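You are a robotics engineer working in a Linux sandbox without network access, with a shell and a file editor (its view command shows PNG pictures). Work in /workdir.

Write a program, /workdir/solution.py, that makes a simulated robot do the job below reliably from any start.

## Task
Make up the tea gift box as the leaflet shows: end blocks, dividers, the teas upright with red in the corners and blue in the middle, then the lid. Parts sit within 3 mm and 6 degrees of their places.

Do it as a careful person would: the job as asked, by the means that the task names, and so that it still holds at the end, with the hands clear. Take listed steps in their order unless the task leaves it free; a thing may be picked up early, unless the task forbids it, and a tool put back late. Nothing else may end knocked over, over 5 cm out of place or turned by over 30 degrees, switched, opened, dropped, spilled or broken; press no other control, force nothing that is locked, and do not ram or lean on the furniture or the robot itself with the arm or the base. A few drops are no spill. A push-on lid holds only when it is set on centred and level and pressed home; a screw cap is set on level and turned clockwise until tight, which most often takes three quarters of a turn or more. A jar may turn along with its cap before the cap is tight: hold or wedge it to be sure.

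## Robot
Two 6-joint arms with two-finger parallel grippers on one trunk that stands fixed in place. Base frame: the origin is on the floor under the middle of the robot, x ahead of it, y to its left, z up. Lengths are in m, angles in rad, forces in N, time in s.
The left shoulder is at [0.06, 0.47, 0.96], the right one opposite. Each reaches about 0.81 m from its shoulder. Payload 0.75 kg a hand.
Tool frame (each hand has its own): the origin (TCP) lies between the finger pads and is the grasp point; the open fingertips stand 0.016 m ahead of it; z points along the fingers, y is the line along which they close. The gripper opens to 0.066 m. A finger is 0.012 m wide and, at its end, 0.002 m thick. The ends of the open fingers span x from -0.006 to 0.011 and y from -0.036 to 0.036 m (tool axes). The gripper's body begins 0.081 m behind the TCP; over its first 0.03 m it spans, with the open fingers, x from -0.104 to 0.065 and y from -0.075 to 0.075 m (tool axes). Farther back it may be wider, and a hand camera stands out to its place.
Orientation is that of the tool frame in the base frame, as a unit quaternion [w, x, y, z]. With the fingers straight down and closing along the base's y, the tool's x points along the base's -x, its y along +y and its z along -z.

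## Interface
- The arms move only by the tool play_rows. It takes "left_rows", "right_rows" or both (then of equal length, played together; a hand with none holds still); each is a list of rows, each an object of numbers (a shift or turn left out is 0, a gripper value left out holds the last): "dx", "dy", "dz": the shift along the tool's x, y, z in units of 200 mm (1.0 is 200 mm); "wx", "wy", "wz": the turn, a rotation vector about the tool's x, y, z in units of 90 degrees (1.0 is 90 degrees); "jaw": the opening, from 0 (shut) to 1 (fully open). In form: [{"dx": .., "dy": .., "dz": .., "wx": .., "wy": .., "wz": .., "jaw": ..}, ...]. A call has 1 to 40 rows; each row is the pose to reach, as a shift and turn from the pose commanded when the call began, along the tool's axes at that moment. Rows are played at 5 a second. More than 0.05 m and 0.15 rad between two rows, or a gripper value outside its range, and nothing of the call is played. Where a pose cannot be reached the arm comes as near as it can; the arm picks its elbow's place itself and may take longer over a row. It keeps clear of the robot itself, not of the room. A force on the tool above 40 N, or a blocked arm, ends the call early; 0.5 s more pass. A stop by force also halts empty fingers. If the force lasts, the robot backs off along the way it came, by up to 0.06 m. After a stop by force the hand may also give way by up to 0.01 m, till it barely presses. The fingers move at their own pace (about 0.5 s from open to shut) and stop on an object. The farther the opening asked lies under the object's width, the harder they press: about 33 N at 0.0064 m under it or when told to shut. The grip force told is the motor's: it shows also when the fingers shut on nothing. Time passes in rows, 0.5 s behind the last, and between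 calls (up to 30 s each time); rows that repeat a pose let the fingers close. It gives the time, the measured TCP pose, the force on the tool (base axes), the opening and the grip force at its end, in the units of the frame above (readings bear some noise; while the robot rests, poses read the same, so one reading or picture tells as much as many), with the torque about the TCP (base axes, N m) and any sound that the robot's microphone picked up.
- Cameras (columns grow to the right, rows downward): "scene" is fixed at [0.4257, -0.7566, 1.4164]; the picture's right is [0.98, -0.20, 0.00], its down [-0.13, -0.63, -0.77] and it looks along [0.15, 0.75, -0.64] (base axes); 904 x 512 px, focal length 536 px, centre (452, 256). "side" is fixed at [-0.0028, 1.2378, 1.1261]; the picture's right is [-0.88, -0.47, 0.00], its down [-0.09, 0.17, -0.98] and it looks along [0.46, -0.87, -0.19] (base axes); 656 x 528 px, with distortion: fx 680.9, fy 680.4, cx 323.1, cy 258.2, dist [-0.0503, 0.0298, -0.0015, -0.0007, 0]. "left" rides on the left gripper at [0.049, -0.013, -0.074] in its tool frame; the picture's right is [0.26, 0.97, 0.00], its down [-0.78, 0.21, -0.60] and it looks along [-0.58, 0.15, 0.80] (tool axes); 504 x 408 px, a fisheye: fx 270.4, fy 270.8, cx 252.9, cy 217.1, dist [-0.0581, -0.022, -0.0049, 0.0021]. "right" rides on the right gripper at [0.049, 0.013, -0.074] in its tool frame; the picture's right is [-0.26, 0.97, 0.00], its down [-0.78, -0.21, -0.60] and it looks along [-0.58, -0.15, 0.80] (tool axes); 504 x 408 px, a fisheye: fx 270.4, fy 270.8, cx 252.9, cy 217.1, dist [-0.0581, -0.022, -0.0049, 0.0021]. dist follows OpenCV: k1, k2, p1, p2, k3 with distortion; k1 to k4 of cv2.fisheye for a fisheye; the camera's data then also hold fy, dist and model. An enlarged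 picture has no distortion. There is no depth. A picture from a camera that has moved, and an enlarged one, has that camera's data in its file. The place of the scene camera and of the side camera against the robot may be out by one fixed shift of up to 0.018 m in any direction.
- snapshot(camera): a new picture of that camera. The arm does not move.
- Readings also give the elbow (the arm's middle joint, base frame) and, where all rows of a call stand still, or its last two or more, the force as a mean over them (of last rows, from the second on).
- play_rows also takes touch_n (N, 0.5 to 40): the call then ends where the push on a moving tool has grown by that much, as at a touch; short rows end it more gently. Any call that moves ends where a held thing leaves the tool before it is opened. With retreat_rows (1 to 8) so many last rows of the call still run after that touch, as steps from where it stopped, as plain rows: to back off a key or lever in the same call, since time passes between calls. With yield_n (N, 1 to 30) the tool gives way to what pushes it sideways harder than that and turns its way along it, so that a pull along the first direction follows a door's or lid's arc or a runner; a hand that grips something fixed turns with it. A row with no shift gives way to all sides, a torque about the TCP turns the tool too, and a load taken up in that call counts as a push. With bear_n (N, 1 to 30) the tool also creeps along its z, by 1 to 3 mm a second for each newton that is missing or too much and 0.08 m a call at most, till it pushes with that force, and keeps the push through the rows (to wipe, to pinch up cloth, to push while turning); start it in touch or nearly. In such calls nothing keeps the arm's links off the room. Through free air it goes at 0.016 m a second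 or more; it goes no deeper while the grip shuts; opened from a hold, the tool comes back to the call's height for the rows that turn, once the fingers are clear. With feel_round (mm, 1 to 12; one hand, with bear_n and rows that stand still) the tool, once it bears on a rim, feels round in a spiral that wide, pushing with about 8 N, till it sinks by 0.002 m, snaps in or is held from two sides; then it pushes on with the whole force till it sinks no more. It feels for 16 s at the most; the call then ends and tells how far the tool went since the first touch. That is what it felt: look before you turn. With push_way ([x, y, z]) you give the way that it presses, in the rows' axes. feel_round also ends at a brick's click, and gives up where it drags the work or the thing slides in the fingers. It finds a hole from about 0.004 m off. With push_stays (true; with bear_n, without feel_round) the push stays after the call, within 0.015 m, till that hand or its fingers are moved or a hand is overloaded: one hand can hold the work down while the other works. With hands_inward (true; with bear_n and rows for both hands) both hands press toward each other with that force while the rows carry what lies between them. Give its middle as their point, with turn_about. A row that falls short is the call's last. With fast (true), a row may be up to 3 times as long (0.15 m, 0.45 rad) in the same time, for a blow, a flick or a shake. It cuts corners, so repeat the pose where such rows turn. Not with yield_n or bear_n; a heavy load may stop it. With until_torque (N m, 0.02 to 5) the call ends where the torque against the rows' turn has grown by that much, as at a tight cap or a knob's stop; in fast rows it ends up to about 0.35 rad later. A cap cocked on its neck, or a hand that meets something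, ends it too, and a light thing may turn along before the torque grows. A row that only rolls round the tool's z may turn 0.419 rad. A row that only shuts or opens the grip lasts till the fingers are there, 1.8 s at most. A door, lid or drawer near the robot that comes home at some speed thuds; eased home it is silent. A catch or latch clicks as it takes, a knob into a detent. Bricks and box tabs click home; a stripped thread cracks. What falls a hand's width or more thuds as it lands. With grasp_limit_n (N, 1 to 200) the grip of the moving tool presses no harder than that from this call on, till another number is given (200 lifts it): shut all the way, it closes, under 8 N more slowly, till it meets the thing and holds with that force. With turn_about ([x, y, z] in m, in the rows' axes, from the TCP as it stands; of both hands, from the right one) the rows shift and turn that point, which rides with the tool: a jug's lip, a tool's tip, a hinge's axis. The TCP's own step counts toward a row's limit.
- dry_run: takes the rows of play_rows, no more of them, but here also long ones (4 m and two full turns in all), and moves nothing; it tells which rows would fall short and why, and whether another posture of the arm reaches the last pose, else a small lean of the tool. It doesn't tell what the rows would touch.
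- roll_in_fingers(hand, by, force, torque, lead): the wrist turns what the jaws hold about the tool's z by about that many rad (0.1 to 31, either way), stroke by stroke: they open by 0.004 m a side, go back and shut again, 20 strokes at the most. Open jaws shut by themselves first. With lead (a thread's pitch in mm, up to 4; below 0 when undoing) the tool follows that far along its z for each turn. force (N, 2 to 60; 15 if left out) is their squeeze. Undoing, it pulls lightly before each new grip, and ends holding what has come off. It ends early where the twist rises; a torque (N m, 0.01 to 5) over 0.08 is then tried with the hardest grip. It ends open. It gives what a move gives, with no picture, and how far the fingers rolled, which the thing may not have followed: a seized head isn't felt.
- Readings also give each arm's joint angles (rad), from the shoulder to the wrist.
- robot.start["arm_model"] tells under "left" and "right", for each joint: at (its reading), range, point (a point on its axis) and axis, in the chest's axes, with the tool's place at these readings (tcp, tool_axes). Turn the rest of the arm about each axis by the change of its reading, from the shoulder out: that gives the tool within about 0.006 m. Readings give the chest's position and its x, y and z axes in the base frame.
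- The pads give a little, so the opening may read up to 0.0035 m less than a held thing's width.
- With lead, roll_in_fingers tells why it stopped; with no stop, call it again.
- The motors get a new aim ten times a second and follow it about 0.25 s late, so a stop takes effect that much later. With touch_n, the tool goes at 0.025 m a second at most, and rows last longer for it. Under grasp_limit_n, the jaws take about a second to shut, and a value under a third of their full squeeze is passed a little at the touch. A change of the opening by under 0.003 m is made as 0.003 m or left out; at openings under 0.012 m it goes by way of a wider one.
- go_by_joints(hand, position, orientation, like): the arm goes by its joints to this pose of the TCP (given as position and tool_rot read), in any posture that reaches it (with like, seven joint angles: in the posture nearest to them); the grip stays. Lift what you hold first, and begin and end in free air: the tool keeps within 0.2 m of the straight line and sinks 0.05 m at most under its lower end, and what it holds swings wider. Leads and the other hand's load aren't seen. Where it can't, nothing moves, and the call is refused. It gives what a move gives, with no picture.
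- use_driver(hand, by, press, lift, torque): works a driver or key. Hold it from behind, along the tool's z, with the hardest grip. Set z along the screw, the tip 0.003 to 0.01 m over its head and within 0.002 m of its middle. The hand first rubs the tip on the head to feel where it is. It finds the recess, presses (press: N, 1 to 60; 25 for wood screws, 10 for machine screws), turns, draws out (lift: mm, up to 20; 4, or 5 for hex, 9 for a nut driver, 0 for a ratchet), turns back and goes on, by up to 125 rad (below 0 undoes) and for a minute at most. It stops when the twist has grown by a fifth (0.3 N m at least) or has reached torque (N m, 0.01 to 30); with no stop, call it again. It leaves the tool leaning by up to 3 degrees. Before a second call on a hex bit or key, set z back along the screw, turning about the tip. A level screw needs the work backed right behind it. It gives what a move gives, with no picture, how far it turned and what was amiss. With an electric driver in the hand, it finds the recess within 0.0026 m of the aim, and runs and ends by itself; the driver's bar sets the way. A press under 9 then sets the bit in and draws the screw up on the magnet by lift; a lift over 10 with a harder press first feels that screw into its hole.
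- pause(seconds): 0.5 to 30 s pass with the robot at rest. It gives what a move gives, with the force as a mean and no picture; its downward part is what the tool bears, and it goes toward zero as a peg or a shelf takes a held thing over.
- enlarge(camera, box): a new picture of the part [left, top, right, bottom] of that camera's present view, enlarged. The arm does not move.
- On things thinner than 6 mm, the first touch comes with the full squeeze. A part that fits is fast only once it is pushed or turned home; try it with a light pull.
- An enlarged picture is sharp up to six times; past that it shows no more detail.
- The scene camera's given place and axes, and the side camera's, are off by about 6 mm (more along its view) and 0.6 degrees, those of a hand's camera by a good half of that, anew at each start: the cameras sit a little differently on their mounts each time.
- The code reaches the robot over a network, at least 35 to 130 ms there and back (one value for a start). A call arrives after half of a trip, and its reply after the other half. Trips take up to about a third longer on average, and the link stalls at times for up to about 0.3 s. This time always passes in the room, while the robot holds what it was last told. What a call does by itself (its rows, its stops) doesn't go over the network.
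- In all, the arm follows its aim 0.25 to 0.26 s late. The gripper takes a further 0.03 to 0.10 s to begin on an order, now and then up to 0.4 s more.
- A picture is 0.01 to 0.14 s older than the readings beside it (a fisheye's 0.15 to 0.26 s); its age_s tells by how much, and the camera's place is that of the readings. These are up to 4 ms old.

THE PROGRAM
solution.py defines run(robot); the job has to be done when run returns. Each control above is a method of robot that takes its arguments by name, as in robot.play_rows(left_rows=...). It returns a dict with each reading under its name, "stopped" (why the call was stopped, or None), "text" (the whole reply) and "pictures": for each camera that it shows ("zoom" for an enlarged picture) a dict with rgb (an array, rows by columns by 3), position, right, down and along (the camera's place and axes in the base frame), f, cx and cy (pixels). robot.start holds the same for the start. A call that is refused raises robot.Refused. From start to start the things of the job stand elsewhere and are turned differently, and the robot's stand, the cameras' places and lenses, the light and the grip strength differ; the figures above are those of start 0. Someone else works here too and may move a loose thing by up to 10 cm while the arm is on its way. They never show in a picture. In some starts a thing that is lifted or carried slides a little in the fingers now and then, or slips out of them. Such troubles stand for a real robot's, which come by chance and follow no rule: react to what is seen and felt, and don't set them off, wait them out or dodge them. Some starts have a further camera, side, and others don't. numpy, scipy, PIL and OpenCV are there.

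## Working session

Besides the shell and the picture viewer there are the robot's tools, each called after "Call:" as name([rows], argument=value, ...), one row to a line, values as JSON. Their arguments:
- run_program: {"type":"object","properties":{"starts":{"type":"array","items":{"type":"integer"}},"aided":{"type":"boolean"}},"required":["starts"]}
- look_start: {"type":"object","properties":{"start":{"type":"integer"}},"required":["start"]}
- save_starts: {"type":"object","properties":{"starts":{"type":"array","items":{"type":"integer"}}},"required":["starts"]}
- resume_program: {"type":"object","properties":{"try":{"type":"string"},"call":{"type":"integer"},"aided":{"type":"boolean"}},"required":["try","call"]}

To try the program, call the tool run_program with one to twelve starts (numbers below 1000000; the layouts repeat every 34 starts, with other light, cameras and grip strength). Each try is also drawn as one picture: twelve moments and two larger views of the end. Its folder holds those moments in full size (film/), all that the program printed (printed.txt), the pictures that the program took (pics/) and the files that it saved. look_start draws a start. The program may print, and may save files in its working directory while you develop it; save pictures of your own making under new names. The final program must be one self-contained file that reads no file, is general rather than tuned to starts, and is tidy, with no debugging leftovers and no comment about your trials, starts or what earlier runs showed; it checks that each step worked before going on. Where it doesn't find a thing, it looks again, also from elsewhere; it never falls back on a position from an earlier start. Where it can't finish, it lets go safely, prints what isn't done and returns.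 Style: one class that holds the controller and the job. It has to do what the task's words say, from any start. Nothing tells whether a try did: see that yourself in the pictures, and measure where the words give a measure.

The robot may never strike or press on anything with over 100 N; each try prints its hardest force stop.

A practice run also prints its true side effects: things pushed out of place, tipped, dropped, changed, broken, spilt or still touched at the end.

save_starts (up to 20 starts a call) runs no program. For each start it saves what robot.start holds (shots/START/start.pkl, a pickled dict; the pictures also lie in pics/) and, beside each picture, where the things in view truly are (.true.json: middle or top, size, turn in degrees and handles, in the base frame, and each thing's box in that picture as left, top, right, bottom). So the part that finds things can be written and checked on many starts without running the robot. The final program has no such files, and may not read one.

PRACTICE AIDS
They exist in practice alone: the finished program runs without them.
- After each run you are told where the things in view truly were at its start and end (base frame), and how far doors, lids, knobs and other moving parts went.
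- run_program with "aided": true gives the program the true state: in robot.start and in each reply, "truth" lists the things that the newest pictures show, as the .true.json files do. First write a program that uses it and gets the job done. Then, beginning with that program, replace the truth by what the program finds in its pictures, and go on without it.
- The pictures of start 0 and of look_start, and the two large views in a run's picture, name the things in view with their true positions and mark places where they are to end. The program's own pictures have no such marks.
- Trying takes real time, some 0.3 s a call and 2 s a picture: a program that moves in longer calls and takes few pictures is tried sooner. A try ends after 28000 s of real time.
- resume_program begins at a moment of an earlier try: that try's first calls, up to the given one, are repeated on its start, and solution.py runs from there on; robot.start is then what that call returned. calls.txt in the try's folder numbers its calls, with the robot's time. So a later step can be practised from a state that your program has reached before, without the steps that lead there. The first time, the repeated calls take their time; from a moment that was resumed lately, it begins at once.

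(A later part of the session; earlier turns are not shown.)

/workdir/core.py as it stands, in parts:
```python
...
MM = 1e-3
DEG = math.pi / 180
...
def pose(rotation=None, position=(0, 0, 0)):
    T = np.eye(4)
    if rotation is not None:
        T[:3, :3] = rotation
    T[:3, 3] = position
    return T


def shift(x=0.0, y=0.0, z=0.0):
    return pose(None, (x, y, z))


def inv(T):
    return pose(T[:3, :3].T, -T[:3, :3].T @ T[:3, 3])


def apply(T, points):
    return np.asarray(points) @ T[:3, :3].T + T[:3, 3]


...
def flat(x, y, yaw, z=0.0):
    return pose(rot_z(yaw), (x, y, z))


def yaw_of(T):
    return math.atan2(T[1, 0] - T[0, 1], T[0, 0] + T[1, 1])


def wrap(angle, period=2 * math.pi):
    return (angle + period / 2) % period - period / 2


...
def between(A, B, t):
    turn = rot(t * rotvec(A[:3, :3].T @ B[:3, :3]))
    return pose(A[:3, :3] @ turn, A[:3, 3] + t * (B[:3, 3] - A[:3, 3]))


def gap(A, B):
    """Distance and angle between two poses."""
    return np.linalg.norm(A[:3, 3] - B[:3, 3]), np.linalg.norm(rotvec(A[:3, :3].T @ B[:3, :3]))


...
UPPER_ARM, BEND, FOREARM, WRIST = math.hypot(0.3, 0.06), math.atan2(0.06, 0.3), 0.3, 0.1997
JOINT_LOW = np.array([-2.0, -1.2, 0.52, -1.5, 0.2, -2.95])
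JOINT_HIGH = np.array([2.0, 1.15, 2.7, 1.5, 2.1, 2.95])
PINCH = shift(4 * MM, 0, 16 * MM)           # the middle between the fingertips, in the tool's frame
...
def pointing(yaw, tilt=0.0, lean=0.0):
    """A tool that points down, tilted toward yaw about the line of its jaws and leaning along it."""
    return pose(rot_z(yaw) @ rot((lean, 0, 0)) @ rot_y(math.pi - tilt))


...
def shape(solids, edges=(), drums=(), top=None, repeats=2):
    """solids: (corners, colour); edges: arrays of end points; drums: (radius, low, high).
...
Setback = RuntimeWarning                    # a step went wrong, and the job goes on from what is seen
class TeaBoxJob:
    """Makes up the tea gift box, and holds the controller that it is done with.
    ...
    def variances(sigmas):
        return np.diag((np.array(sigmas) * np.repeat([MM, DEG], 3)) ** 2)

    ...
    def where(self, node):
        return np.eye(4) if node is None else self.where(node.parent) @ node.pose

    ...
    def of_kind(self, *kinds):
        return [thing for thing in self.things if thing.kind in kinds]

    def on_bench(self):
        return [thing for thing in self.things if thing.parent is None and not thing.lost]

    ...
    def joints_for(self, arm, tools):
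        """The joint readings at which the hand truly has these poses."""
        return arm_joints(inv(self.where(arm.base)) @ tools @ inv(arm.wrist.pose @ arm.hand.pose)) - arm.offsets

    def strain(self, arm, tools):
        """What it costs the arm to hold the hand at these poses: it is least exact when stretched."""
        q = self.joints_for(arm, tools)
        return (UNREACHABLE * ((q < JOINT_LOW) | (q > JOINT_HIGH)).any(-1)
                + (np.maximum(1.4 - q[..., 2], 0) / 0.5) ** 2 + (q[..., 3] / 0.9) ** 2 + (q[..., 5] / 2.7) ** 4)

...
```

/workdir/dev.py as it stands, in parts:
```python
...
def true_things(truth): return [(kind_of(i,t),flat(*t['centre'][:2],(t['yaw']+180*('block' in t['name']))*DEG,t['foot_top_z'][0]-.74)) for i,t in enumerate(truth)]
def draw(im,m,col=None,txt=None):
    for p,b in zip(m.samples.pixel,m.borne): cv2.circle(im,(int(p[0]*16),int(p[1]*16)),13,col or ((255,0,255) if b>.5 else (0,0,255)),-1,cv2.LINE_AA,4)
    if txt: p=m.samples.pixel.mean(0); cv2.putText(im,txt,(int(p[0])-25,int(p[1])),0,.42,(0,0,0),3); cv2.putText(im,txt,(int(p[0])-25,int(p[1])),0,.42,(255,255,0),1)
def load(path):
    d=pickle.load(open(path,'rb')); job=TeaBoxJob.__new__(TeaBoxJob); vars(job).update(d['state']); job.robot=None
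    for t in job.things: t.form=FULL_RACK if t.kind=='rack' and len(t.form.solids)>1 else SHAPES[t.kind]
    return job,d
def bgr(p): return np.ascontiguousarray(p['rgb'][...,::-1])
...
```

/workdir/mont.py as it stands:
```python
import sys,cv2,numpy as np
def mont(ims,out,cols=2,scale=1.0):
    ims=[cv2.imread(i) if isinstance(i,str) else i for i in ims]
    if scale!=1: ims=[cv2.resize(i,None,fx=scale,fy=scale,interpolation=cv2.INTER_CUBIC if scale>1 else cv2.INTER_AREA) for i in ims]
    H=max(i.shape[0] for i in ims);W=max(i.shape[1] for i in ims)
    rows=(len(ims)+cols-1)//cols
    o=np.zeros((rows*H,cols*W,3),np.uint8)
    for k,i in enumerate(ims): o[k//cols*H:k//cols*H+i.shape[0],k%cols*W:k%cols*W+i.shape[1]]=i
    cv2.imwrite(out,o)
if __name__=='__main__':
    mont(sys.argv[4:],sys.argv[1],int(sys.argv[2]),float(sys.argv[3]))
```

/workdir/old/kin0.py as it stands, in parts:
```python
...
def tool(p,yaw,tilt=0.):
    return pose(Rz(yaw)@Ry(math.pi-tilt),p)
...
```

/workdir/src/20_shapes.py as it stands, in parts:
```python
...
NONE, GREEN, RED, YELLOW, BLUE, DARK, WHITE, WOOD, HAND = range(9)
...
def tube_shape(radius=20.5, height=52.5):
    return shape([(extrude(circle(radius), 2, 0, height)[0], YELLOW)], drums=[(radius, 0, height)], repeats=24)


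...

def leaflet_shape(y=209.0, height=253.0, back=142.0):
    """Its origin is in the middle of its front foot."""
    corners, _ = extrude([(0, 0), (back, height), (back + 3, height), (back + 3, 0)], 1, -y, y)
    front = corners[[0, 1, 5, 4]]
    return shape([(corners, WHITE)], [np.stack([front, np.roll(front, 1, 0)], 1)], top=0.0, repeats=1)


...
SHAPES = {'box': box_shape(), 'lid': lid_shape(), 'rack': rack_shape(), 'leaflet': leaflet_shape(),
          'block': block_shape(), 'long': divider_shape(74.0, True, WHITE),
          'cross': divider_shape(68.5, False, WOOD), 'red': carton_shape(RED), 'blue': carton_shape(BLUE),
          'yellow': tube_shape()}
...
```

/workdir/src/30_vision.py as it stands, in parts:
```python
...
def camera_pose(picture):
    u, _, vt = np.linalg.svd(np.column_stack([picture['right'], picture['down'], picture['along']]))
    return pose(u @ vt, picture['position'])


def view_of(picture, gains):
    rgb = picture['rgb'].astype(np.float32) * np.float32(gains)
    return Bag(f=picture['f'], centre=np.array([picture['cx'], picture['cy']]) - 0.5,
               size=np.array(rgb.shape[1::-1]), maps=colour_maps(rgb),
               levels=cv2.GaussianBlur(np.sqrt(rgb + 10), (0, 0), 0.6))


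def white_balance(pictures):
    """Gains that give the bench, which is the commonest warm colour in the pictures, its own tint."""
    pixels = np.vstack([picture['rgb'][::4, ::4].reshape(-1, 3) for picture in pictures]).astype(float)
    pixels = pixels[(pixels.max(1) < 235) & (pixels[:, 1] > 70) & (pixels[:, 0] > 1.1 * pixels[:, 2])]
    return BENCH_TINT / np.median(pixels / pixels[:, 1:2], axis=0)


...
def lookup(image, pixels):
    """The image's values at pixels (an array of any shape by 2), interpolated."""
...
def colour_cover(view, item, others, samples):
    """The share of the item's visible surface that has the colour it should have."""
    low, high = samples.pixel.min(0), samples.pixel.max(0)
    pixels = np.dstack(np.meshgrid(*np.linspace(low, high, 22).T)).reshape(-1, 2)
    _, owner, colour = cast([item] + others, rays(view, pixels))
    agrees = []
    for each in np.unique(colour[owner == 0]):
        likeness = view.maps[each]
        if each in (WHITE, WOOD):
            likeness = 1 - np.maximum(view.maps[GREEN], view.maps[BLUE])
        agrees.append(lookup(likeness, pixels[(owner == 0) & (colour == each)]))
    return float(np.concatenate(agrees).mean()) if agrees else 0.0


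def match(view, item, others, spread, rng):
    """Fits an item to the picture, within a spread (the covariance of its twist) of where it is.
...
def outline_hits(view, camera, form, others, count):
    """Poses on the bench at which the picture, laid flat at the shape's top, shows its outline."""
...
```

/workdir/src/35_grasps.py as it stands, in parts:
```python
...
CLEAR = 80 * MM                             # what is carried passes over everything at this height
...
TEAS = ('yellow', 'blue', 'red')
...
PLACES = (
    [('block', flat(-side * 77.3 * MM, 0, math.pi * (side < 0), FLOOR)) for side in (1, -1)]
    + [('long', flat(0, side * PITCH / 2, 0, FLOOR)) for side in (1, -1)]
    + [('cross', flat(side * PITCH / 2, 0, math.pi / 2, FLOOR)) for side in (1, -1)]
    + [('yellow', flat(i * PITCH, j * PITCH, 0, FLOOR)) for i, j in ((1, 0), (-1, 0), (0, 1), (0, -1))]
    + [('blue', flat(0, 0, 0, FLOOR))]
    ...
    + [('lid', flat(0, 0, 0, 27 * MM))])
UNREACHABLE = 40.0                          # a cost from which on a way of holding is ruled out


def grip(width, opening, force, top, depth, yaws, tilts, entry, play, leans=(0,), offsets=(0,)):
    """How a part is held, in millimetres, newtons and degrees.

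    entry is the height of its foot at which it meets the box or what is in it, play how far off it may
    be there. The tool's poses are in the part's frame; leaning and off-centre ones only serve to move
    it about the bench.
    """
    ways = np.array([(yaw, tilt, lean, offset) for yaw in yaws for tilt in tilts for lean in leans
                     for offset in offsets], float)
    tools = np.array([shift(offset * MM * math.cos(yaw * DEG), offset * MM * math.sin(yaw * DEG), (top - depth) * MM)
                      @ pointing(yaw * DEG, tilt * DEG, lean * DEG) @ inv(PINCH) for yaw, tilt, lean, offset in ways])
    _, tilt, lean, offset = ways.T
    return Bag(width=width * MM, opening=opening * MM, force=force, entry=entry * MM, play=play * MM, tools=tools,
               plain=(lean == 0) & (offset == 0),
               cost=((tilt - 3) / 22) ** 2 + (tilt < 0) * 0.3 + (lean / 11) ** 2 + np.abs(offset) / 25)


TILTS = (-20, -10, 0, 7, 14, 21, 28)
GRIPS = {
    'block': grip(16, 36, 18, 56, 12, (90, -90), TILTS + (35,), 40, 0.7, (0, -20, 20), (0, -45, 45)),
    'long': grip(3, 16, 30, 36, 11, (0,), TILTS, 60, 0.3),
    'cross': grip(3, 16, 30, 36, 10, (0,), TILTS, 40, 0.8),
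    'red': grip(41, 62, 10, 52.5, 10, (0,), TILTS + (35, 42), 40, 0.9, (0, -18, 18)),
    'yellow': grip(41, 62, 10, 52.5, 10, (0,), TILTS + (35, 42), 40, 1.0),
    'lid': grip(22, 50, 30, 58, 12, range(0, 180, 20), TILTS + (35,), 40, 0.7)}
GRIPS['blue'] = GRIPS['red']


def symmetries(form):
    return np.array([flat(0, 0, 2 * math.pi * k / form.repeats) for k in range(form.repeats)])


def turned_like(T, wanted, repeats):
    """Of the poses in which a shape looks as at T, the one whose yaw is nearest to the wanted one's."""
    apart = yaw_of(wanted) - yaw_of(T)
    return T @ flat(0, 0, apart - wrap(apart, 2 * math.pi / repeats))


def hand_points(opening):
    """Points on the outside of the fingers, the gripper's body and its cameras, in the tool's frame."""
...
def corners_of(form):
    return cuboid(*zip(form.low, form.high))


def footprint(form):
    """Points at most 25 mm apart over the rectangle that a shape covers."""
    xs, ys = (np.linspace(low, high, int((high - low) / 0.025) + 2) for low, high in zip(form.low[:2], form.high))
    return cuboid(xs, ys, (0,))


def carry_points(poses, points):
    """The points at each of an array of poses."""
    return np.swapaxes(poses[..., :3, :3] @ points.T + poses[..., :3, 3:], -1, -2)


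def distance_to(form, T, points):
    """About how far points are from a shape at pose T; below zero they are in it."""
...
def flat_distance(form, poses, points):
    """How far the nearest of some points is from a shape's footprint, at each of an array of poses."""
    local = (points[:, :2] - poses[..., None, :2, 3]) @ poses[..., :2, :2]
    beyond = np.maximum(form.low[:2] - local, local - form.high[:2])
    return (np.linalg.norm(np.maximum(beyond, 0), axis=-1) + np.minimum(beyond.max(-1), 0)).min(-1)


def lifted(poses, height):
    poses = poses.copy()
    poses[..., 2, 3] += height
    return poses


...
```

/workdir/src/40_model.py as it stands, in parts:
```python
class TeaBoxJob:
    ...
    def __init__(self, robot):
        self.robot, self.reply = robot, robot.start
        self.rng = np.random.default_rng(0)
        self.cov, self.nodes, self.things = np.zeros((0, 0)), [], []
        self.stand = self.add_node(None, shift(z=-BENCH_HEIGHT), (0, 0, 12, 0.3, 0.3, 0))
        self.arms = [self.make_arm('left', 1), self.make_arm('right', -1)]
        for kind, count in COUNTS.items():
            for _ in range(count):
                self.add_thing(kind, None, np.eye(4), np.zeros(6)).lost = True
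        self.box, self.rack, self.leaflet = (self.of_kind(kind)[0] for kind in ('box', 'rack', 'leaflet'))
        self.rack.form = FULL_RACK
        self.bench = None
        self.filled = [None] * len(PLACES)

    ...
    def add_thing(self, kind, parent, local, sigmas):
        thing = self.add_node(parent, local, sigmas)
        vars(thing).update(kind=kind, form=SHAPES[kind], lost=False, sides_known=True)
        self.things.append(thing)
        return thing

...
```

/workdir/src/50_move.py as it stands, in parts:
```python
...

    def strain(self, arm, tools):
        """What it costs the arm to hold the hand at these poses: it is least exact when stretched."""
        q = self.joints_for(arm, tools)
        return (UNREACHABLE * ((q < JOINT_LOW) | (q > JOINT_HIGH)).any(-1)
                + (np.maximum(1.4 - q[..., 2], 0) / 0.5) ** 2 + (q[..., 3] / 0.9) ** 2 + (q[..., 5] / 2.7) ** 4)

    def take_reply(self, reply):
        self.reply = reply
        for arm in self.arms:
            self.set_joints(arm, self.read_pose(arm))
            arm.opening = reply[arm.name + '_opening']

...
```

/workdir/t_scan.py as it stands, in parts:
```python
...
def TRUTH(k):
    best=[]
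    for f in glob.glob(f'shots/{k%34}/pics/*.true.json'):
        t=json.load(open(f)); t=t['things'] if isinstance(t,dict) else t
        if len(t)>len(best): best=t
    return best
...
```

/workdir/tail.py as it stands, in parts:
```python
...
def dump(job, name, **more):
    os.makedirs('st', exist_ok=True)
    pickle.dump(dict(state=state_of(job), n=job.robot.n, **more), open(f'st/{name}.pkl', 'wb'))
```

View /workdir/v/a.png

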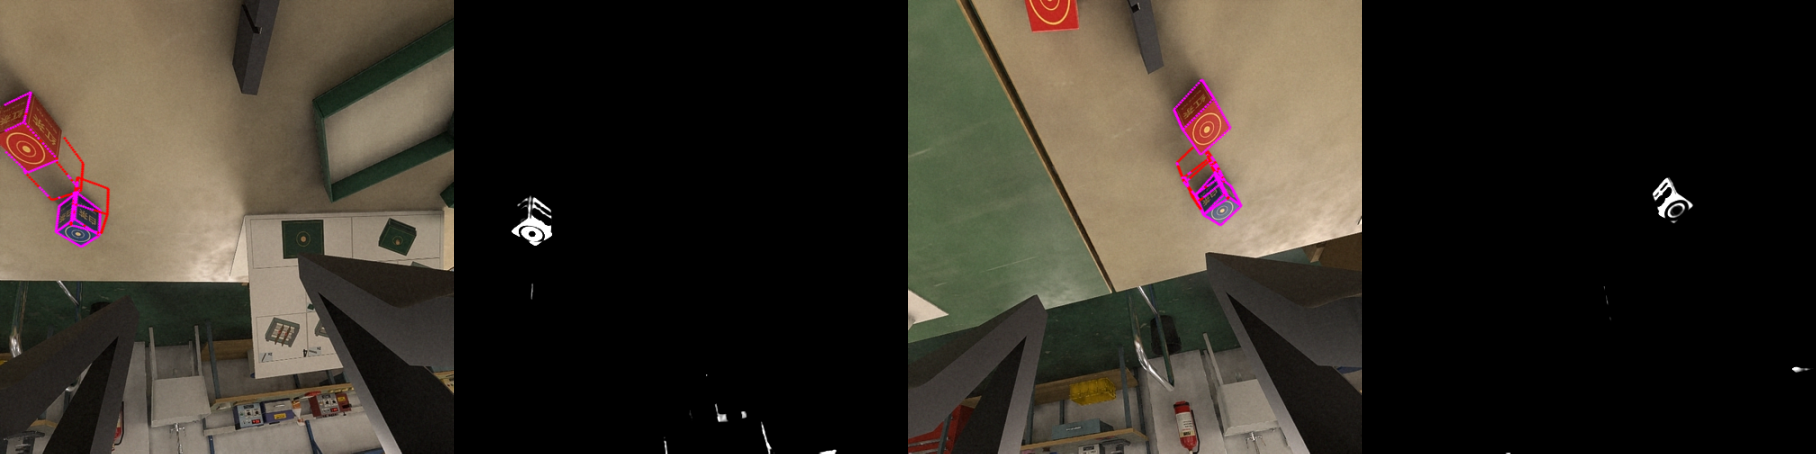

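```bash
cd /workdir; python - <<'EOF'
s=open('src/30_vision.py').read()
s=s.replace('''        agrees.append(lookup(likeness, pixels[(owner == 0) & (colour == each)]))
''','''        printed = 1.8 if each in (RED, BLUE) else 1.0
        agrees.append(printed * lookup(likeness, pixels[(owner == 0) & (colour == each)]))
''')
open('src/30_vision.py','w').write(s)
s=open('src/20_shapes.py').read()
s=s.replace("y=209.0, height=253.0, back=142.0","y=213.0, height=266.0, back=154.0")
s=s.replace("drums=[(radius, 0, height)], repeats=24)","drums=[(radius, 0, height)], repeats=16)")
open('src/20_shapes.py','w').write(s)
s=open('src/35_grasps.py').read()
s=s.replace('''GRIPS['blue'] = GRIPS['red']
''','''GRIPS['blue'] = GRIPS['red']
WALL_PINCHES = np.array([shift(x * MM, y * MM, 28 * MM) @ pointing(yaw * DEG + turn, tilt * DEG) @ inv(PINCH)
                         for along in (-47, 0, 47) for side in (1, -1)
                         for x, y, yaw in ((along, side * 71.2, 0), (side * 87.2, along * 0.8, 90))
                         for turn in (0, math.pi) for tilt in (0, 12, 24, 34)])
WALL_OPENING = 22 * MM
''')
s=s.replace('''UNREACHABLE = 40.0                          # a cost from which on a way of holding is ruled out
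''','''PHASES = (('block',), ('long',), ('cross',), TEAS + ('lid',))
UNREACHABLE = 60.0                          # a cost from which on a way of holding is ruled out
EXTRA_MOVE = 3.5                            # the cost of setting a part down on the way, or of a drag
''')
open('src/35_grasps.py','w').write(s)
EOF
cat > src/55_plan.py <<'EOF'

    # ------------------------------------------------------------ planning
    # Costs come in arrays that end in the axes arm, symmetry of the part, grasp.

    def clearance(self, points, without):
        """The least distance from the known things of each set of points."""
        least = points[..., 2].min(-1)
        for thing in self.things:
            if not thing.lost and thing not in without:
                least = np.minimum(least, distance_to(thing.form, self.where(thing), points).min(-1))
        return least

    def crowding(self, tools, opening, without):
        room = self.clearance(carry_points(tools, hand_points(opening)), without)
        return UNREACHABLE * (room < 2.5 * MM) + (np.maximum(10 * MM - room, 0) / (5 * MM)) ** 2

    def drop_height(self, tools, thing):
        """How far over its place a part has to be let go so that the fingers touch nothing else."""
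        heights = np.arange(0, 21, 4) * MM
        points = carry_points(tools, hand_points(GRIPS[thing.kind].width + 6 * MM))
        room = np.array([self.clearance(points + (0, 0, height), [thing]) for height in heights])
        return np.where(room > 1.5 * MM, heights.reshape((-1,) + (1,) * (room.ndim - 1)), 1.0).min(0)

    @staticmethod
    def tools_at(kind, poses, plain=True):
        grasps = GRIPS[kind].tools[GRIPS[kind].plain] if plain else GRIPS[kind].tools
        return (poses[..., None, :, :] @ symmetries(SHAPES[kind]))[..., None, :, :] @ grasps

    def hold_costs(self, tools):
        return np.stack([np.maximum(self.strain(arm, tools), self.strain(arm, lifted(tools, CLEAR)))
                         for arm in self.arms], -3)

    def pick_costs(self, thing, plain=True):
        grip, tools = GRIPS[thing.kind], self.tools_at(thing.kind, self.where(thing), plain)
        return (0.6 * self.hold_costs(tools) / (1 - 0.4 * (self.hold_costs(tools) >= UNREACHABLE))
                + self.crowding(tools, grip.opening, [thing]) + (grip.cost[grip.plain] if plain else grip.cost))

    def place_costs(self, thing, index):
        tools = self.tools_at(thing.kind, self.where(self.box) @ PLACES[index][1])
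        drop = self.drop_height(tools, thing) / (10 * MM if thing.kind in TEAS else 0.5 * MM)
        return GRIPS[thing.kind].weight * self.hold_costs(tools) + np.minimum(drop ** 2, UNREACHABLE)

    def spare(self, kind):
        return [thing for thing in self.of_kind(kind) if not thing.lost and thing not in self.filled]

    def free_poses(self, form, count, margin):
        """Random poses at which a shape stands on the part of the bench that is known to be there."""
        poses = np.array([flat(*self.rng.uniform(*self.bench), self.rng.uniform(-math.pi, math.pi))
                          for _ in range(count)])
        corners = carry_points(poses, corners_of(form))[..., :2]
        return poses[((corners > self.bench[0] + margin) & (corners < self.bench[1] - margin)).all((1, 2))]

    def sweeps(self, sites):
        """The poses through which the box is dragged to each site."""
        start = self.box.pose
        return np.array([[between(start, site, t) for t in np.linspace(0, 1, 9)] for site in sites])

    def in_the_way(self, sweeps):
        """The other things on the bench, and for each whether it is in the way of each sweep."""
        things = [thing for thing in self.on_bench() if thing is not self.box]
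        room = np.array([flat_distance(self.box.form, sweeps, apply(thing.pose, footprint(thing.form)))
                         for thing in things])
        return things, (room < np.minimum(room[..., :1] - 2 * MM, 13 * MM)).any(-1)

    def drag_costs(self, sweeps):
        """The cost of each sweep for each arm and pinch of the box's wall."""
        tools = sweeps[..., ::4, None, :, :] @ WALL_PINCHES
        costs = [np.maximum(self.strain(arm, tools).max(-2), self.strain(arm, lifted(tools[..., ::2, :, :, :], 0.055)).max(-2))
                 for arm in self.arms]
        crowding = self.crowding(self.box.pose @ WALL_PINCHES, WALL_OPENING, [self.box])
        return np.stack(costs, -2) + crowding + (1 + WALL_PINCHES[:, 2, 2]) * 8

    def site_costs(self, sites, places):
        """What it costs to fill these places with the box at each of some sites."""
        total = 0
        for kind in dict.fromkeys(PLACES[index][0] for index in places):
            grip = GRIPS[kind]
            picks = np.array([self.pick_costs(thing).min(-2) for thing in self.spare(kind)])
            if kind not in ('long', 'cross'):
                picks = np.minimum(picks, grip.cost[grip.plain] + 2 * EXTRA_MOVE)
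            poses = sites[:, None] @ np.array([PLACES[index][1] for index in places if PLACES[index][0] == kind])
            puts = grip.weight * self.hold_costs(self.tools_at(kind, poses)).min(-2)
            pairs = (puts[:, :, None] + picks).min((-2, -1))
            total = total + (pairs.min(1).sum(1) + pairs.min(2).sum(1)) / 2
        return total

    def choose_site(self, places):
        """Where the box is best dragged for these places; None if it does as well where it is."""
        sites = self.free_poses(self.box.form, 1500, 0.0)
        sites = np.array([turned_like(site, self.box.pose, 2) for site in sites[np.abs(sites[:, 1, 3]) < 0.35]])
        sweeps = self.sweeps(sites)
        things, blocked = self.in_the_way(sweeps)
        weights = [UNREACHABLE if thing.kind in ('rack', 'leaflet') else EXTRA_MOVE for thing in things]
        costs = EXTRA_MOVE + weights @ blocked + 4 * np.linalg.norm(sites[:, :2, 3] - self.box.pose[:2, 3], axis=1)
        costs[costs < UNREACHABLE] += 0.5 * self.drag_costs(sweeps[costs < UNREACHABLE]).min((1, 2))
        sites, costs = sites[costs < UNREACHABLE / 2], costs[costs < UNREACHABLE / 2]
        best = np.argmin(np.r_[0, costs] + self.site_costs(np.concatenate([[self.box.pose], sites]), places))
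        return sites[best - 1] if best else None

    def staging(self, thing, onward=0.0, sweep=None):
        """The best way to set a part down elsewhere, given what each arm and grasp cost from there on."""
        spots, grip = self.free_poses(thing.form, 700, 5 * MM), GRIPS[thing.kind]
        obstacles = [(other.form, other.pose) for other in self.on_bench() if other is not thing]
        obstacles += [(self.box.form, T) for T in (() if sweep is None else sweep)]
        for form, T in obstacles:
            spots = spots[flat_distance(thing.form, spots, apply(T, footprint(form))) > 26 * MM]
        if not len(spots):
            return Bag(cost=math.inf)
        picks = self.pick_costs(thing, False)
        puts = self.hold_costs(self.tools_at(thing.kind, spots, False))
        there = picks.min(-2) + 0.6 * puts.min(-2) / (1 - 0.4 * (puts.min(-2) >= UNREACHABLE))
        later = (0.6 * puts.min(-2)[..., grip.plain] + grip.cost[grip.plain] + onward).min((1, 2))
        total = there + (later + np.linalg.norm(spots[:, :2, 3] - thing.pose[:2, 3], axis=1))[:, None, None]
        for best in np.argsort(total, axis=None)[:60]:
            spot, side, grasp = np.unravel_index(best, total.shape)
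            turns = symmetries(thing.form)
            target = spots[spot] @ turns[puts[spot, side, :, grasp].argmin()]
            if self.crowding((target @ grip.tools[grasp])[None], grip.opening, [thing])[0] < 1:
                return Bag(cost=total[spot, side, grasp] + EXTRA_MOVE, thing=thing, arm=self.arms[side], place=None,
                           turn=turns[picks[side, :, grasp].argmin()], grasp=grip.tools[grasp], target=target)
        return Bag(cost=math.inf)

    def transfer(self, thing, index):
        """The best way to bring a part straight to a place in the box."""
        picks, puts = self.pick_costs(thing), self.place_costs(thing, index)
        total, grip, turns = picks.min(1) + puts.min(1), GRIPS[thing.kind], symmetries(thing.form)
        side, grasp = np.unravel_index(total.argmin(), total.shape)
        return Bag(cost=total.min(), thing=thing, arm=self.arms[side], place=index, onward=puts.min(1),
                   turn=turns[picks[side, :, grasp].argmin()], grasp=grip.tools[grip.plain][grasp],
                   target=PLACES[index][1] @ turns[puts[side, :, grasp].argmin()])

    def next_move(self, places):
        """The best next move toward filling one of the first kind of these places."""
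        kind = PLACES[places[0]][0]
        moves = [self.transfer(thing, index) for thing in self.spare(kind) for index in places
                 if PLACES[index][0] == kind]
        best = min(moves, key=lambda move: move.cost)
        if best.cost > 2 * EXTRA_MOVE and kind not in ('long', 'cross'):
            onward = np.min([move.onward for move in moves], 0)
            best = min(best, self.staging(best.thing, onward), key=lambda move: move.cost)
        return best
EOF
python - <<'EOF'
s=open('/workdir/src/35_grasps.py').read()
s=s.replace("               plain=(lean == 0) & (offset == 0),","               plain=(lean == 0) & (offset == 0), weight=1.0 + 0.3 / play,")
open('/workdir/src/35_grasps.py','w').write(s)
EOF
cat > t_lidleaf.py <<'EOF'
from dev import *
out={};ims=[]
rng=np.random.default_rng(0)
for k in range(34):
    p=pickle.load(open(f'shots/{k}/start.pkl','rb'))['pictures']['scene']
    v=view_of(p,white_balance([p])); C=shift(z=-.74)@camera_pose(p); im=bgr(p); out[k]={}
    for kind in('lid','leaflet'):
        f=SHAPES[kind]; fits=[]
        gs=outline_hits(v,C,f,[],6) if kind=='lid' else [flat(x,y,0) for x in np.arange(.62,.9,.04) for y in np.arange(-.15,.3,.05)]
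        for g in gs:
            if kind=='lid' and g[1,3]<.15: continue
            m=match(v,(f,inv(C)@g),[],TeaBoxJob.variances((20,20,10,1,1,5)),rng)
            if m: fits.append(m)
        if fits:
            m=max(fits,key=lambda m:m.support*min(m.cover,.7)); T=C@m.pose; out[k][kind]=flat(T[0,3],T[1,3],yaw_of(T)); draw(im,m)
            print(k,kind,T[:2,3],round(m.support,2),end=' | ')
    ims.append(im)
pickle.dump(out,open('v/lidleaf.pkl','wb'))
EOF
python t_lidleaf.py
```

```text
0 lid [0.64 0.42] 0.99 | 0 leaflet [0.86 0.1 ] 0.99 | 1 lid [0.64 0.28] 0.99 | 1 leaflet [ 0.68 -0.05] 0.99 | 2 lid [0.59 0.42] 1.0 | 2 leaflet [0.73 0.17] 0.99 | 3 lid [0.69 0.27] 0.97 | 3 leaflet [0.79 0.18] 1.0 | 4 lid [0.53 0.26] 0.94 | 4 leaflet [0.73 0.08] 0.99 | 5 lid [0.6  0.38] 0.73 | 5 leaflet [0.79 0.14] 0.99 | 6 lid [0.6  0.24] 0.86 | 6 leaflet [ 0.72 -0.13] 0.91 | 7 lid [0.33 0.55] 0.58 | 7 leaflet [ 0.71 -0.17] 0.99 | 8 lid [0.69 0.32] 0.92 | 8 leaflet [ 0.7  -0.03] 0.94 | 9 lid [0.58 0.41] 0.87 | 9 leaflet [0.68 0.12] 0.91 | 10 lid [0.7  0.34] 0.96 | 10 leaflet [ 0.73 -0.05] 1.0 | 11 lid [0.57 0.33] 1.0 | 11 leaflet [0.72 0.02] 1.0 | 12 lid [0.56 0.26] 0.72 | 12 leaflet [0.78 0.06] 1.0 | 13 lid [0.63 0.48] 0.89 | 13 leaflet [0.65 0.15] 0.99 | 14 lid [0.64 0.33] 0.99 | 14 leaflet [ 0.72 -0.07] 0.97 | 15 lid [0.62 0.34] 0.92 | 15 leaflet [0.78 0.06] 0.97 | 16 lid [0.57 0.34] 1.0 | 16 leaflet [ 0.72 -0.01] 1.0 | 17 lid [0.56 0.27] 0.94 | 17 leaflet [ 0.75 -0.06] 0.93 | 18 lid [0.58 0.42] 1.0 | 18 leaflet [0.73 0.17] 1.0 | 19 leaflet [ 0.76 -0.09] 1.0 | 20 leaflet [ 0.71 -0.15] 0.64 | 21 lid [0.59 0.36] 0.99 | 21 leaflet [0.76 0.19] 1.0 | 22 lid [0.62 0.44] 0.99 | 22 leaflet [0.69 0.04] 0.99 | 23 lid [0.68 0.46] 1.0 | 23 leaflet [0.75 0.06] 1.0 | 24 lid [0.56 0.41] 1.0 |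 24 leaflet [0.72 0.08] 1.0 | 25 lid [0.6  0.39] 0.98 | 25 leaflet [0.74 0.16] 0.99 | 26 lid [0.56 0.41] 0.99 | 26 leaflet [0.72 0.07] 1.0 | 27 lid [0.65 0.45] 0.99 | 27 leaflet [ 0.73 -0.11] 1.0 | 28 lid [0.56 0.33] 0.99 | 28 leaflet [0.72 0.23] 1.0 | 29 lid [0.6  0.35] 0.99 | 29 leaflet [ 0.69 -0.02] 1.0 | 30 lid [0.56 0.24] 0.95 | 30 leaflet [ 0.74 -0.11] 0.91 | 31 lid [0.61 0.43] 0.99 | 31 leaflet [0.78 0.11] 0.99 | 32 lid [0.69 0.28] 1.0 | 32 leaflet [ 0.85 -0.07] 1.0 | 33 lid [0.56 0.28] 0.99 | 33 leaflet [0.74 0.09] 0.99 | 
```

```bash
cd /workdir; cat > src/70_job.py <<'EOF'

    # ------------------------------------------------------------ the job

    def open_places(self):
        """The places of the present phase that are still to be filled."""
        empty = [index for index, thing in enumerate(self.filled) if thing is None]
        phase = next(phase for phase in PHASES if PLACES[empty[0]][0] in phase)
        return phase, [index for index in empty if PLACES[index][0] in phase]

    def move_box(self, places):
        """Drags the box to where the arms reach these places well, clearing its way first."""
        for _ in range(3):
            site = self.choose_site(places)
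            if site is None:
                return
            sweep = self.sweeps([site])
            for thing, blocked in zip(*self.in_the_way(sweep)):
                if blocked[0]:
                    self.carry_out(self.staging(thing, sweep=sweep[0]))
            self.drag(site)

    def step(self):
        phase, places = self.open_places()
        if phase != self.sited and not any(thing.kind in TEAS for thing in self.filled if thing):
            self.move_box(places)
            self.sited = phase
        move = self.next_move(places)
        if move.cost >= UNREACHABLE:
            self.sited = None
        self.carry_out(move)
EOF
sed -i 's/        self.bench = None/        self.bench = self.sited = None/' src/40_model.py
cat > t_plan.py <<'EOF'
from dev import *
from t_scan import TRUTH
LL=pickle.load(open('v/lidleaf.pkl','rb'))
class Fake(TeaBoxJob):
    def __init__(s,k):
        super().__init__(Bag(start=pickle.load(open(f'shots/{k}/start.pkl','rb'))))
        s.out=[]; tr=true_things(TRUTH(k)); assert len(tr)==16,len(tr)
        lid=LL[k].get('lid') if k not in(7,19,20) else flat(.6,.34,0)
        dv=[P for kk,P in tr if kk in('long','cross')]; R=dv[0].copy(); R[:3,3]=np.mean([x[:3,3] for x in dv],0)*[1,1,0]
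        for kind,P in tr+[('lid',lid),('leaflet',LL[k]['leaflet']),('rack',R)]:
            if kind in('long','cross'): s.add_thing(kind,s.rack,inv(R)@P,np.zeros(6)); continue
            t=next(t for t in s.of_kind(kind) if t.lost); t.pose=P; t.lost=False
        s.rack.form=SHAPES['rack']
        pts=np.vstack([apply(t.pose,corners_of(t.form)) for t in s.on_bench()])[:,:2]; s.bench=np.array([pts.min(0),pts.max(0)])
        s.extra=0; s.far={}
    def note(s,arm,tool,key):
        q=s.joints_for(arm,lifted(tool,0.04)); r=.606*math.cos((q[2]-BEND)/2); t=math.acos(-tool[2,2])/DEG
        a=s.far.setdefault(key,[0,0]); a[0]=max(a[0],r); a[1]=max(a[1],t)
    def drag(s,site):
        c=s.drag_costs(s.sweeps([site])).min()
        s.out.append(f'D({np.linalg.norm(site[:2,3]-s.box.pose[:2,3])*100:.0f}cm,{wrap(yaw_of(site)-yaw_of(s.box.pose))/DEG:.0f},c{c:.0f})'); s.box.pose=site
    def carry_out(s,m):
        if m.cost>=UNREACHABLE: raise Setback('no way')
        if m.place is None:
            s.out.append(f'S{m.thing.kind[:2]}{m.cost:.0f}'); m.thing.pose=m.target
        else:
            s.note(m.arm,s.where(s.box)@m.target@m.grasp,m.thing.kind if m.thing.kind not in TEAS else 'tea')
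            s.out.append(f'{m.thing.kind[:2]}{m.arm.name[0].upper()}{m.cost:.0f}'); m.thing.parent=s.box; m.thing.pose=m.target; s.filled[m.place]=m.thing
if __name__=='__main__':
  for k in eval(sys.argv[1]):
    j=Fake(k); t0=time.time()
    for n in range(40):
        if all(j.filled): break
        try: j.step()
        except Setback as e: j.out.append('FAIL'); break
    print(k,f'{time.time()-t0:.0f}s x0={j.bench[0,0]:.2f}',' '.join(o for o in j.out if o[:2] not in('ye','re') or int(o[3:])>7),'|',' '.join(f'{a[:2]}{b[0]*100:.0f}/{b[1]:.0f}' for a,b in j.far.items()),flush=True)
EOF
python t_plan.py 'range(0,17)' > /tmp/p0 2>&1 & python t_plan.py 'range(17,34)' > /tmp/p1 2>&1; wait; cat /tmp/p0 /tmp/p1
```

```text
0 5s x0=0.38 D(5cm,-79,c0) Sbl13 blL1 Sbl49 Sbl48 Sbl46 Sbl44 Sbl44 Sbl44 Sbl44 Sbl49 Sbl50 Sbl49 Sbl48 Sbl45 Sbl44 Sbl44 Sbl44 Sbl44 Sbl44 Sbl44 Sbl44 Sbl44 Sbl44 Sbl44 Sbl44 Sbl44 Sbl44 Sbl44 Sbl45 Sbl44 Sbl45 Sbl48 Sbl49 Sbl48 Sbl45 Sbl44 Sbl47 Sbl49 Sbl49 Sbl47 | bl47/14
1 10s x0=0.26 blR3 Sbl10 blL5 loL2 loL3 D(10cm,-15,c1) crL0 crL1 Sye4 D(21cm,-84,c1) blR1 liL3 | bl58/28 lo54/28 cr54/7 te55/28 li56/28
2 9s x0=0.28 Sye4 D(17cm,35,c1) blR1 Sbl7 blR3 loL1 loL3 crL1 crL3 Sbl14 blR3 Sre7 liL1 | bl56/28 lo55/21 cr57/21 te58/28 li53/21
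3 1s x0=0.32 Sbl7 blL2 FAIL | bl44/21
4 8s x0=0.28 blR2 blR2 loL0 loL1 crL0 crL1 blR3 Sre6 liL0 | bl55/28 lo53/14 cr55/14 te58/28 li51/14
5 10s x0=0.32 blL1 Sbl17 blL7 D(12cm,-53,c0) loL0 loL2 crL0 crL0 Sye4 D(8cm,22,c0) blR5 liL1 | bl59/28 lo56/7 cr53/7 te57/35 li52/14
6 11s x0=0.26 D(11cm,16,c0) blR1 blR4 D(15cm,39,c3) loL2 loL2 D(1cm,-59,c1) crL2 crL3 Sre4 D(14cm,-6,c0) blR1 liL1 | bl55/28 lo55/21 cr56/28 te56/21 li51/21
7 8s x0=0.27 blR0 Sbl6 blL2 D(7cm,-1,c0) loL1 loL2 crL1 crL2 blR2 liL1 | bl54/21 lo56/14 cr56/14 te56/28 li54/14
8 10s x0=0.28 D(8cm,-2,c1) blR4 blR5 D(10cm,18,c1) loL1 loL2 D(5cm,-57,c1) crL3 crL4 Sye4 D(9cm,48,c1) blR3 Sre6 liL3 | bl58/35 lo54/21 cr57/28 te56/28 li53/28
9 9s x0=0.28 blL1 Sbl10 blL6 D(14cm,-11,c1) loL0 loL0 crL0 crL0 Sye4 D(19cm,-79,c1) blR3 liL2 | bl59/35 lo51/7 cr51/7 te54/21 li55/21
10 10s x0=0.32 D(24cm,28,c3) blR3 blR3 D(31cm,-21,c3) loL2 loL4 crL1 crL2 Sre4 Sye4 D(11cm,0,c0) blR3 liL2 | bl55/35 lo57/21 cr56/21 te58/35 li47/28
11 10s x0=0.25 blR3 Sbl48 Sbl7 blL2 loL0 loL1 crL0 crL0 Sre4 Sre5 D(14cm,-6,c0) blR1 liL1 | bl57/28 lo53/7 cr53/7 te58/35 li53/14
12 11s x0=0.33 D(5cm,-64,c3) blR3 blR4 D(14cm,32,c3) loL2 loL3 crL2 crL6 Sre4 D(13cm,-53,c3) blR1 liL3 | bl56/35 lo54/28 cr59/28 te59/28 li55/35
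13 9s x0=0.28 blL4 Sbl10 blL3 loL0 loL0 crL0 crL1 Sye4 D(10cm,84,c0) blR3 liL0 | bl57/28 lo51/7 cr53/7 te56/35 li49/14
14 10s x0=0.27 Sre4 Sre4 D(22cm,-3,c0) blR0 blR2 loL2 loL5 crL1 crL3 blR2 liL2 | bl52/28 lo57/28 cr56/21 te57/21 li54/21
15 11s x0=0.33 Sye4 D(11cm,-74,c2) blR1 Sbl13 blR4 loL1 loL2 D(6cm,-26,c0) crL0 crL1 D(7cm,59,c1) blR3 liL1 | bl57/28 lo54/21 cr53/14 te58/35 li54/21
16 9s x0=0.27 D(6cm,-53,c0) blR0 Sbl13 blL1 loL0 loL1 crL0 crL2 blR4 reR8 liL1 | bl52/14 lo51/14 cr57/7 te57/35 li51/14
17 12s x0=0.28 blR1 Sbl45 Sbl44 Sbl44 Sbl44 Sbl44 Sbl44 Sbl44 Sbl44 Sbl44 Sbl44 Sbl44 Sbl44 Sbl44 Sbl44 Sbl44 Sbl44 Sbl44 Sbl44 Sbl44 Sbl44 Sbl44 Sbl44 Sbl44 Sbl44 Sbl16 blL3 D(4cm,43,c0) loL0 loL1 crL0 crL2 D(5cm,-11,c0) blR1 | bl52/28 lo52/14 cr56/14 te57/21
18 9s x0=0.28 blL1 Sbl12 blL3 D(11cm,-81,c0) loL0 loL0 crL0 crL0 Sye4 D(17cm,-37,c0) FAIL | bl57/28 lo50/7 cr52/0 te56/28
19 11s x0=0.27 D(12cm,-4,c1) blL1 Sbl7 blL2 D(7cm,76,c0) loL1 loL1 crL1 crL4 Sye4 Sye4 Sye4 D(24cm,-47,c1) blR1 liL2 | bl54/28 lo52/14 cr59/0 te52/28 li55/21
20 7s x0=0.28 blR0 blR0 loR1 loR2 crR1 crR3 blR1 liL5 | bl50/7 lo45/14 cr44/21 te51/21 li58/35
21 10s x0=0.27 D(7cm,59,c0) blR4 Sbl15 blR7 loL0 loL0 crL0 crL1 Sre4 D(13cm,-70,c0) FAIL | bl59/35 lo50/7 cr54/0 te53/14
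22 9s x0=0.29 blR7 Sbl9 blL1 loL0 loL0 crL0 crL0 Sre4 D(15cm,48,c0) blR2 liL1 | bl59/35 lo50/0 cr50/0 te56/28 li52/21
23 1s x0=0.32 blR3 FAIL | bl54/28
24 9s x0=0.26 blL0 Sbl10 blL3 loL1 loL2 crL0 crL1 D(13cm,58,c0) blR3 liL0 | bl56/21 lo55/14 cr54/14 te57/35 li50/14
25 9s x0=0.28 blL5 Sbl9 blL3 loL0 loL0 crL0 crL1 Sye5 D(26cm,89,c2) blR1 liL3 | bl55/35 lo52/7 cr53/7 te56/42 li57/28
26 9s x0=0.28 D(4cm,-78,c0) blR3 blR7 loL0 loL0 crL0 crL0 blR5 Sre5 liL0 | bl59/35 lo50/0 cr51/0 te56/35 li47/7
27 10s x0=0.27 blL6 Sbl12 blL1 D(9cm,75,c0) loL0 loL0 crL0 crL1 Sye4 Sye4 D(26cm,-47,c1) blR4 Sre6 reR8 liL2 | bl58/35 lo52/7 cr55/7 te59/35 li53/28
28 11s x0=0.29 D(6cm,18,c0) blR3 Sbl13 blL0 loL1 loL1 crL1 crL2 D(4cm,14,c0) blR4 Sre5 Sre6 liL0 | bl55/28 lo53/14 cr56/14 te58/42 li52/7
29 9s x0=0.27 blR1 Sbl11 blL0 loL0 loL0 crL0 crL1 D(7cm,8,c0) blR4 Sre12 liL1 | bl54/21 lo53/7 cr56/7 te55/28 li54/21
30 8s x0=0.29 blR1 blL5 loL1 loL3 crL1 crL2 blR4 liL1 | bl53/35 lo55/21 cr56/14 te57/28 li52/21
31 10s x0=0.32 blR4 Sbl17 blL3 D(10cm,26,c2) loL1 loL1 crL1 crL3 Sre4 D(12cm,-52,c0) blR2 liL2 | bl58/28 lo54/14 cr58/14 te56/42 li53/28
32 10s x0=0.36 D(10cm,14,c1) blR3 Sbl9 blR0 D(12cm,-71,c2) loL1 loL2 crL1 crL2 D(13cm,-0,c2) blR2 liL3 | bl55/28 lo54/21 cr57/14 te57/28 li55/35
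33 11s x0=0.28 D(14cm,76,c0) blR3 Sbl50 Sbl46 Sbl8 blL4 loL0 loL0 crL0 crL0 Sye4 D(7cm,-82,c0) blR3 liL0 | bl55/35 lo52/7 cr53/7 te55/35 li51/7
```

```bash
cd /workdir; python - <<'EOF'
s=open('src/55_plan.py').read()
a=s.index('    def hold_costs('); b=s.index('    def place_costs(')
s=s[:a]+'''    def hold_costs(self, tools, weight=0.6):
        return np.stack([np.maximum(self.strain(arm, tools, weight), self.strain(arm, lifted(tools, CLEAR), weight))
                         for arm in self.arms], -3)

    def pick_costs(self, thing, plain=True):
        grip, tools = GRIPS[thing.kind], self.tools_at(thing.kind, self.where(thing), plain)
        own = grip.cost[grip.plain] if plain else grip.cost
        return self.hold_costs(tools) + self.crowding(tools, grip.opening, [thing]) + own

'''+s[b:]
s=s.replace("GRIPS[thing.kind].weight * self.hold_costs(tools) +","self.hold_costs(tools, GRIPS[thing.kind].weight) +")
s=s.replace("np.linspace(0, 1, 9)] for site","np.linspace(0, 1, 11)] for site")
a=s.index('    def drag_costs('); b=s.index('    def transfer(')
s=s[:a]+'''    def drag_costs(self, sweeps):
        """The cost of each sweep for each arm and pinch of the box's wall."""
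        poses = np.concatenate([sweeps, lifted(sweeps[:, [0, -1]], 55 * MM)], 1)
        costs = self.hold_costs(poses[:, :, None] @ WALL_PINCHES, 0.4, 0.0).max(-2)
        return costs + self.crowding(self.box.pose @ WALL_PINCHES, WALL_OPENING, [self.box]) + WALL_COSTS

    def stages(self, thing, sweep=()):
        """Free spots for a part, and what it costs to bring it there and to pick it up again."""
        spots, grip = self.free_poses(thing.form, 700, 0.0), GRIPS[thing.kind]
        obstacles = [(other.form, other.pose) for other in self.on_bench() if other is not thing]
        for form, T in obstacles + [(self.box.form, T) for T in sweep]:
            spots = spots[flat_distance(thing.form, spots, apply(T, footprint(form))) > 24 * MM]
        picks, puts = self.pick_costs(thing, False), self.hold_costs(self.tools_at(thing.kind, spots, False))
        way = np.linalg.norm(spots[:, :2, 3] - thing.pose[:2, 3], axis=1)[:, None, None]
        return Bag(spots=spots, picks=picks, puts=puts, there=picks.min(-2) + puts.min(-2) + way + EXTRA_MOVE,
                   again=puts.min(-2)[..., grip.plain] + grip.cost[grip.plain])

    def fetch_costs(self, thing):
        """What it costs to get a part into each plain grasp of each arm, by way of a spot if need be."""
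        costs = self.pick_costs(thing).min(-2)
        if thing.parent is None:
            stages = self.stages(thing)
            via = stages.there.min((1, 2), keepdims=True) + stages.again
            costs = np.minimum(costs, via.min(0, initial=UNREACHABLE))
        return np.minimum(costs, costs.min() + 20) if thing.parent is None else costs

    def site_costs(self, sites, places):
        """What it costs to fill these places with the box at each of some sites."""
        total = 0
        for kind in dict.fromkeys(PLACES[index][0] for index in places):
            picks = np.array([self.fetch_costs(thing) for thing in self.spare(kind)])
            poses = sites[:, None] @ np.array([PLACES[index][1] for index in places if PLACES[index][0] == kind])
            puts = self.hold_costs(self.tools_at(kind, poses), GRIPS[kind].weight).min(-2)
            pairs = (puts[:, :, None] + picks).min((-2, -1))
            if kind in TEAS:
                total = total + (pairs.min(1).sum(1) + pairs.min(2).sum(1)) / 2
            else:
                pairs = np.minimum(pairs[:, 0], pairs[:, -1, ::-1])[:, None] if pairs.shape[1] == 1 else pairs
                both = [np.minimum(np.diagonal(order, 0, 1, 2), 3 * EXTRA_MOVE + order.min((1, 2))[:, None]).sum(1)
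                        for order in (pairs, pairs[:, ::-1])]
                total = total + np.minimum(*both)
        return total

    def choose_site(self, places):
        """Where the box is best dragged for these places; None if it does as well where it is."""
        sites = self.free_poses(self.box.form, 2500, 0.0)
        sweeps = self.sweeps(sites[np.abs(sites[:, 1, 3]) < 0.35])
        things, blocked = self.in_the_way(sweeps)
        costs = [UNREACHABLE if thing.kind in ('rack', 'leaflet') else EXTRA_MOVE for thing in things] @ blocked
        sweeps, costs = sweeps[costs < UNREACHABLE], costs[costs < UNREACHABLE]
        costs += [sum(np.multiply(gap(sweep[0], sweep[-1]), (4, 0.4))) for sweep in sweeps]
        costs += self.drag_costs(sweeps).min((1, 2)) + EXTRA_MOVE / 2
        sites, costs = sweeps[costs < UNREACHABLE, -1], costs[costs < UNREACHABLE]
        best = np.argmin(np.r_[0, costs] + self.site_costs(np.concatenate([[self.box.pose], sites]), places))
        return sites[best - 1] if best else None

    def staging(self, thing, onward=0.0, sweep=()):
        """The best way to set a part down elsewhere, given what each arm and grasp cost from there on."""
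        stages, grip, turns = self.stages(thing, sweep), GRIPS[thing.kind], symmetries(thing.form)
        later = np.minimum(stages.again + onward, stages.again + 20 + np.min(onward)).min((1, 2), keepdims=True)
        total = stages.there + later
        for best in np.argsort(total, axis=None)[:80]:
            spot, side, grasp = np.unravel_index(best, total.shape)
            target = stages.spots[spot] @ turns[stages.puts[spot, side, :, grasp].argmin()]
            if self.crowding((target @ grip.tools[grasp])[None], grip.opening, [thing])[0] < 1:
                return Bag(cost=total[spot, side, grasp], thing=thing, arm=self.arms[side], place=None, target=target,
                           turn=turns[stages.picks[side, :, grasp].argmin()], grasp=grip.tools[grasp])
        return Bag(cost=math.inf, thing=thing)

'''+s[b:]
s=s.replace('''    def hold_costs(self, tools, weight=0.6):
        return np.stack([np.maximum(self.strain(arm, tools, weight), self.strain(arm, lifted(tools, CLEAR), weight))''','''    def hold_costs(self, tools, weight=0.6, lift=CLEAR):
        return np.stack([np.maximum(self.strain(arm, tools, weight), self.strain(arm, lifted(tools, lift), weight))''')
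s=s.replace('''                pairs = np.minimum(pairs[:, 0], pairs[:, -1, ::-1])[:, None] if pairs.shape[1] == 1 else pairs
''','')
s=s.replace("        if best.cost > 2 * EXTRA_MOVE and kind not in ('long', 'cross'):","        if best.cost > 2 * EXTRA_MOVE and best.thing.parent is None:")
open('src/55_plan.py','w').write(s)
s=open('src/50_move.py').read()
a=s.index('    def strain('); b=s.index('    def take_reply(')
s=s[:a]+'''    def strain(self, arm, tools, weight=1.0):
        """What it costs the arm to hold the hand at these poses: it is least exact when stretched."""
        q = self.joints_for(arm, tools)
        awkward = (np.maximum(1.4 - q[..., 2], 0) / 0.5) ** 2 + (q[..., 3] / 0.9) ** 2 + (q[..., 5] / 2.7) ** 4
        return weight * awkward + UNREACHABLE * ((q < JOINT_LOW) | (q > JOINT_HIGH)).any(-1)

'''+s[b:]
open('src/50_move.py','w').write(s)
s=open('src/35_grasps.py').read()
s=s.replace("TILTS + (35,), 40, 0.7, (0, -20, 20), (0, -45, 45))","FAR_TILTS, 40, 0.7, (0, -15, 15, -28, 28), (0, -30, -52))")
s=s.replace("'red': grip(41, 62, 10, 52.5, 10, (0,), TILTS + (35, 42), 40, 0.9, (0, -18, 18))","'red': grip(41, 62, 10, 52.5, 10, (0,), FAR_TILTS, 40, 0.9, (0, -18, 18), (0, -9))")
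s=s.replace("'yellow': grip(41, 62, 10, 52.5, 10, (0,), TILTS + (35, 42), 40, 1.0)","'yellow': grip(41, 62, 10, 52.5, 10, (0,), FAR_TILTS, 40, 1.0)")
s=s.replace("GRIPS = {","FAR_TILTS = TILTS + (35, 42, 49)\nGRIPS = {")
s=s.replace("plain=(lean == 0) & (offset == 0), weight=1.0 + 0.3 / play","plain=(lean == 0) & (offset == 0) & (tilt < 45), weight=1.0 + 0.5 / play")
s=s.replace("WALL_OPENING =","WALL_COSTS = 8 * (1 + WALL_PINCHES[:, 2, 2])\nWALL_OPENING =")
open('src/35_grasps.py','w').write(s)
s=open('src/70_job.py').read()
s=s.replace('''        if phase != self.sited and not any(thing.kind in TEAS for thing in self.filled if thing):
            self.move_box(places)
            self.sited = phase
        move = self.next_move(places)
        if move.cost >= UNREACHABLE:
            self.sited = None
        self.carry_out(move)
''','''        if not any(thing.kind in TEAS for thing in self.filled if thing):
            self.move_box(places)
        self.carry_out(self.next_move(places))
''').replace("phase, places = self.open","places = self.open").replace("return phase, [","return [")
open('src/70_job.py','w').write(s)
EOF
sed -i 's/        self.bench = self.sited = None/        self.bench = None/' src/40_model.py
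python t_plan.py 'range(0,17)' > /tmp/p0 2>&1 & python t_plan.py 'range(17,34)' > /tmp/p1 2>&1; wait; cat /tmp/p0 /tmp/p1 | cut -c1-250
```

```text
Still running in the background as job /tmp/bash_jobs.1000/f3def379815f (pid 3123).
```

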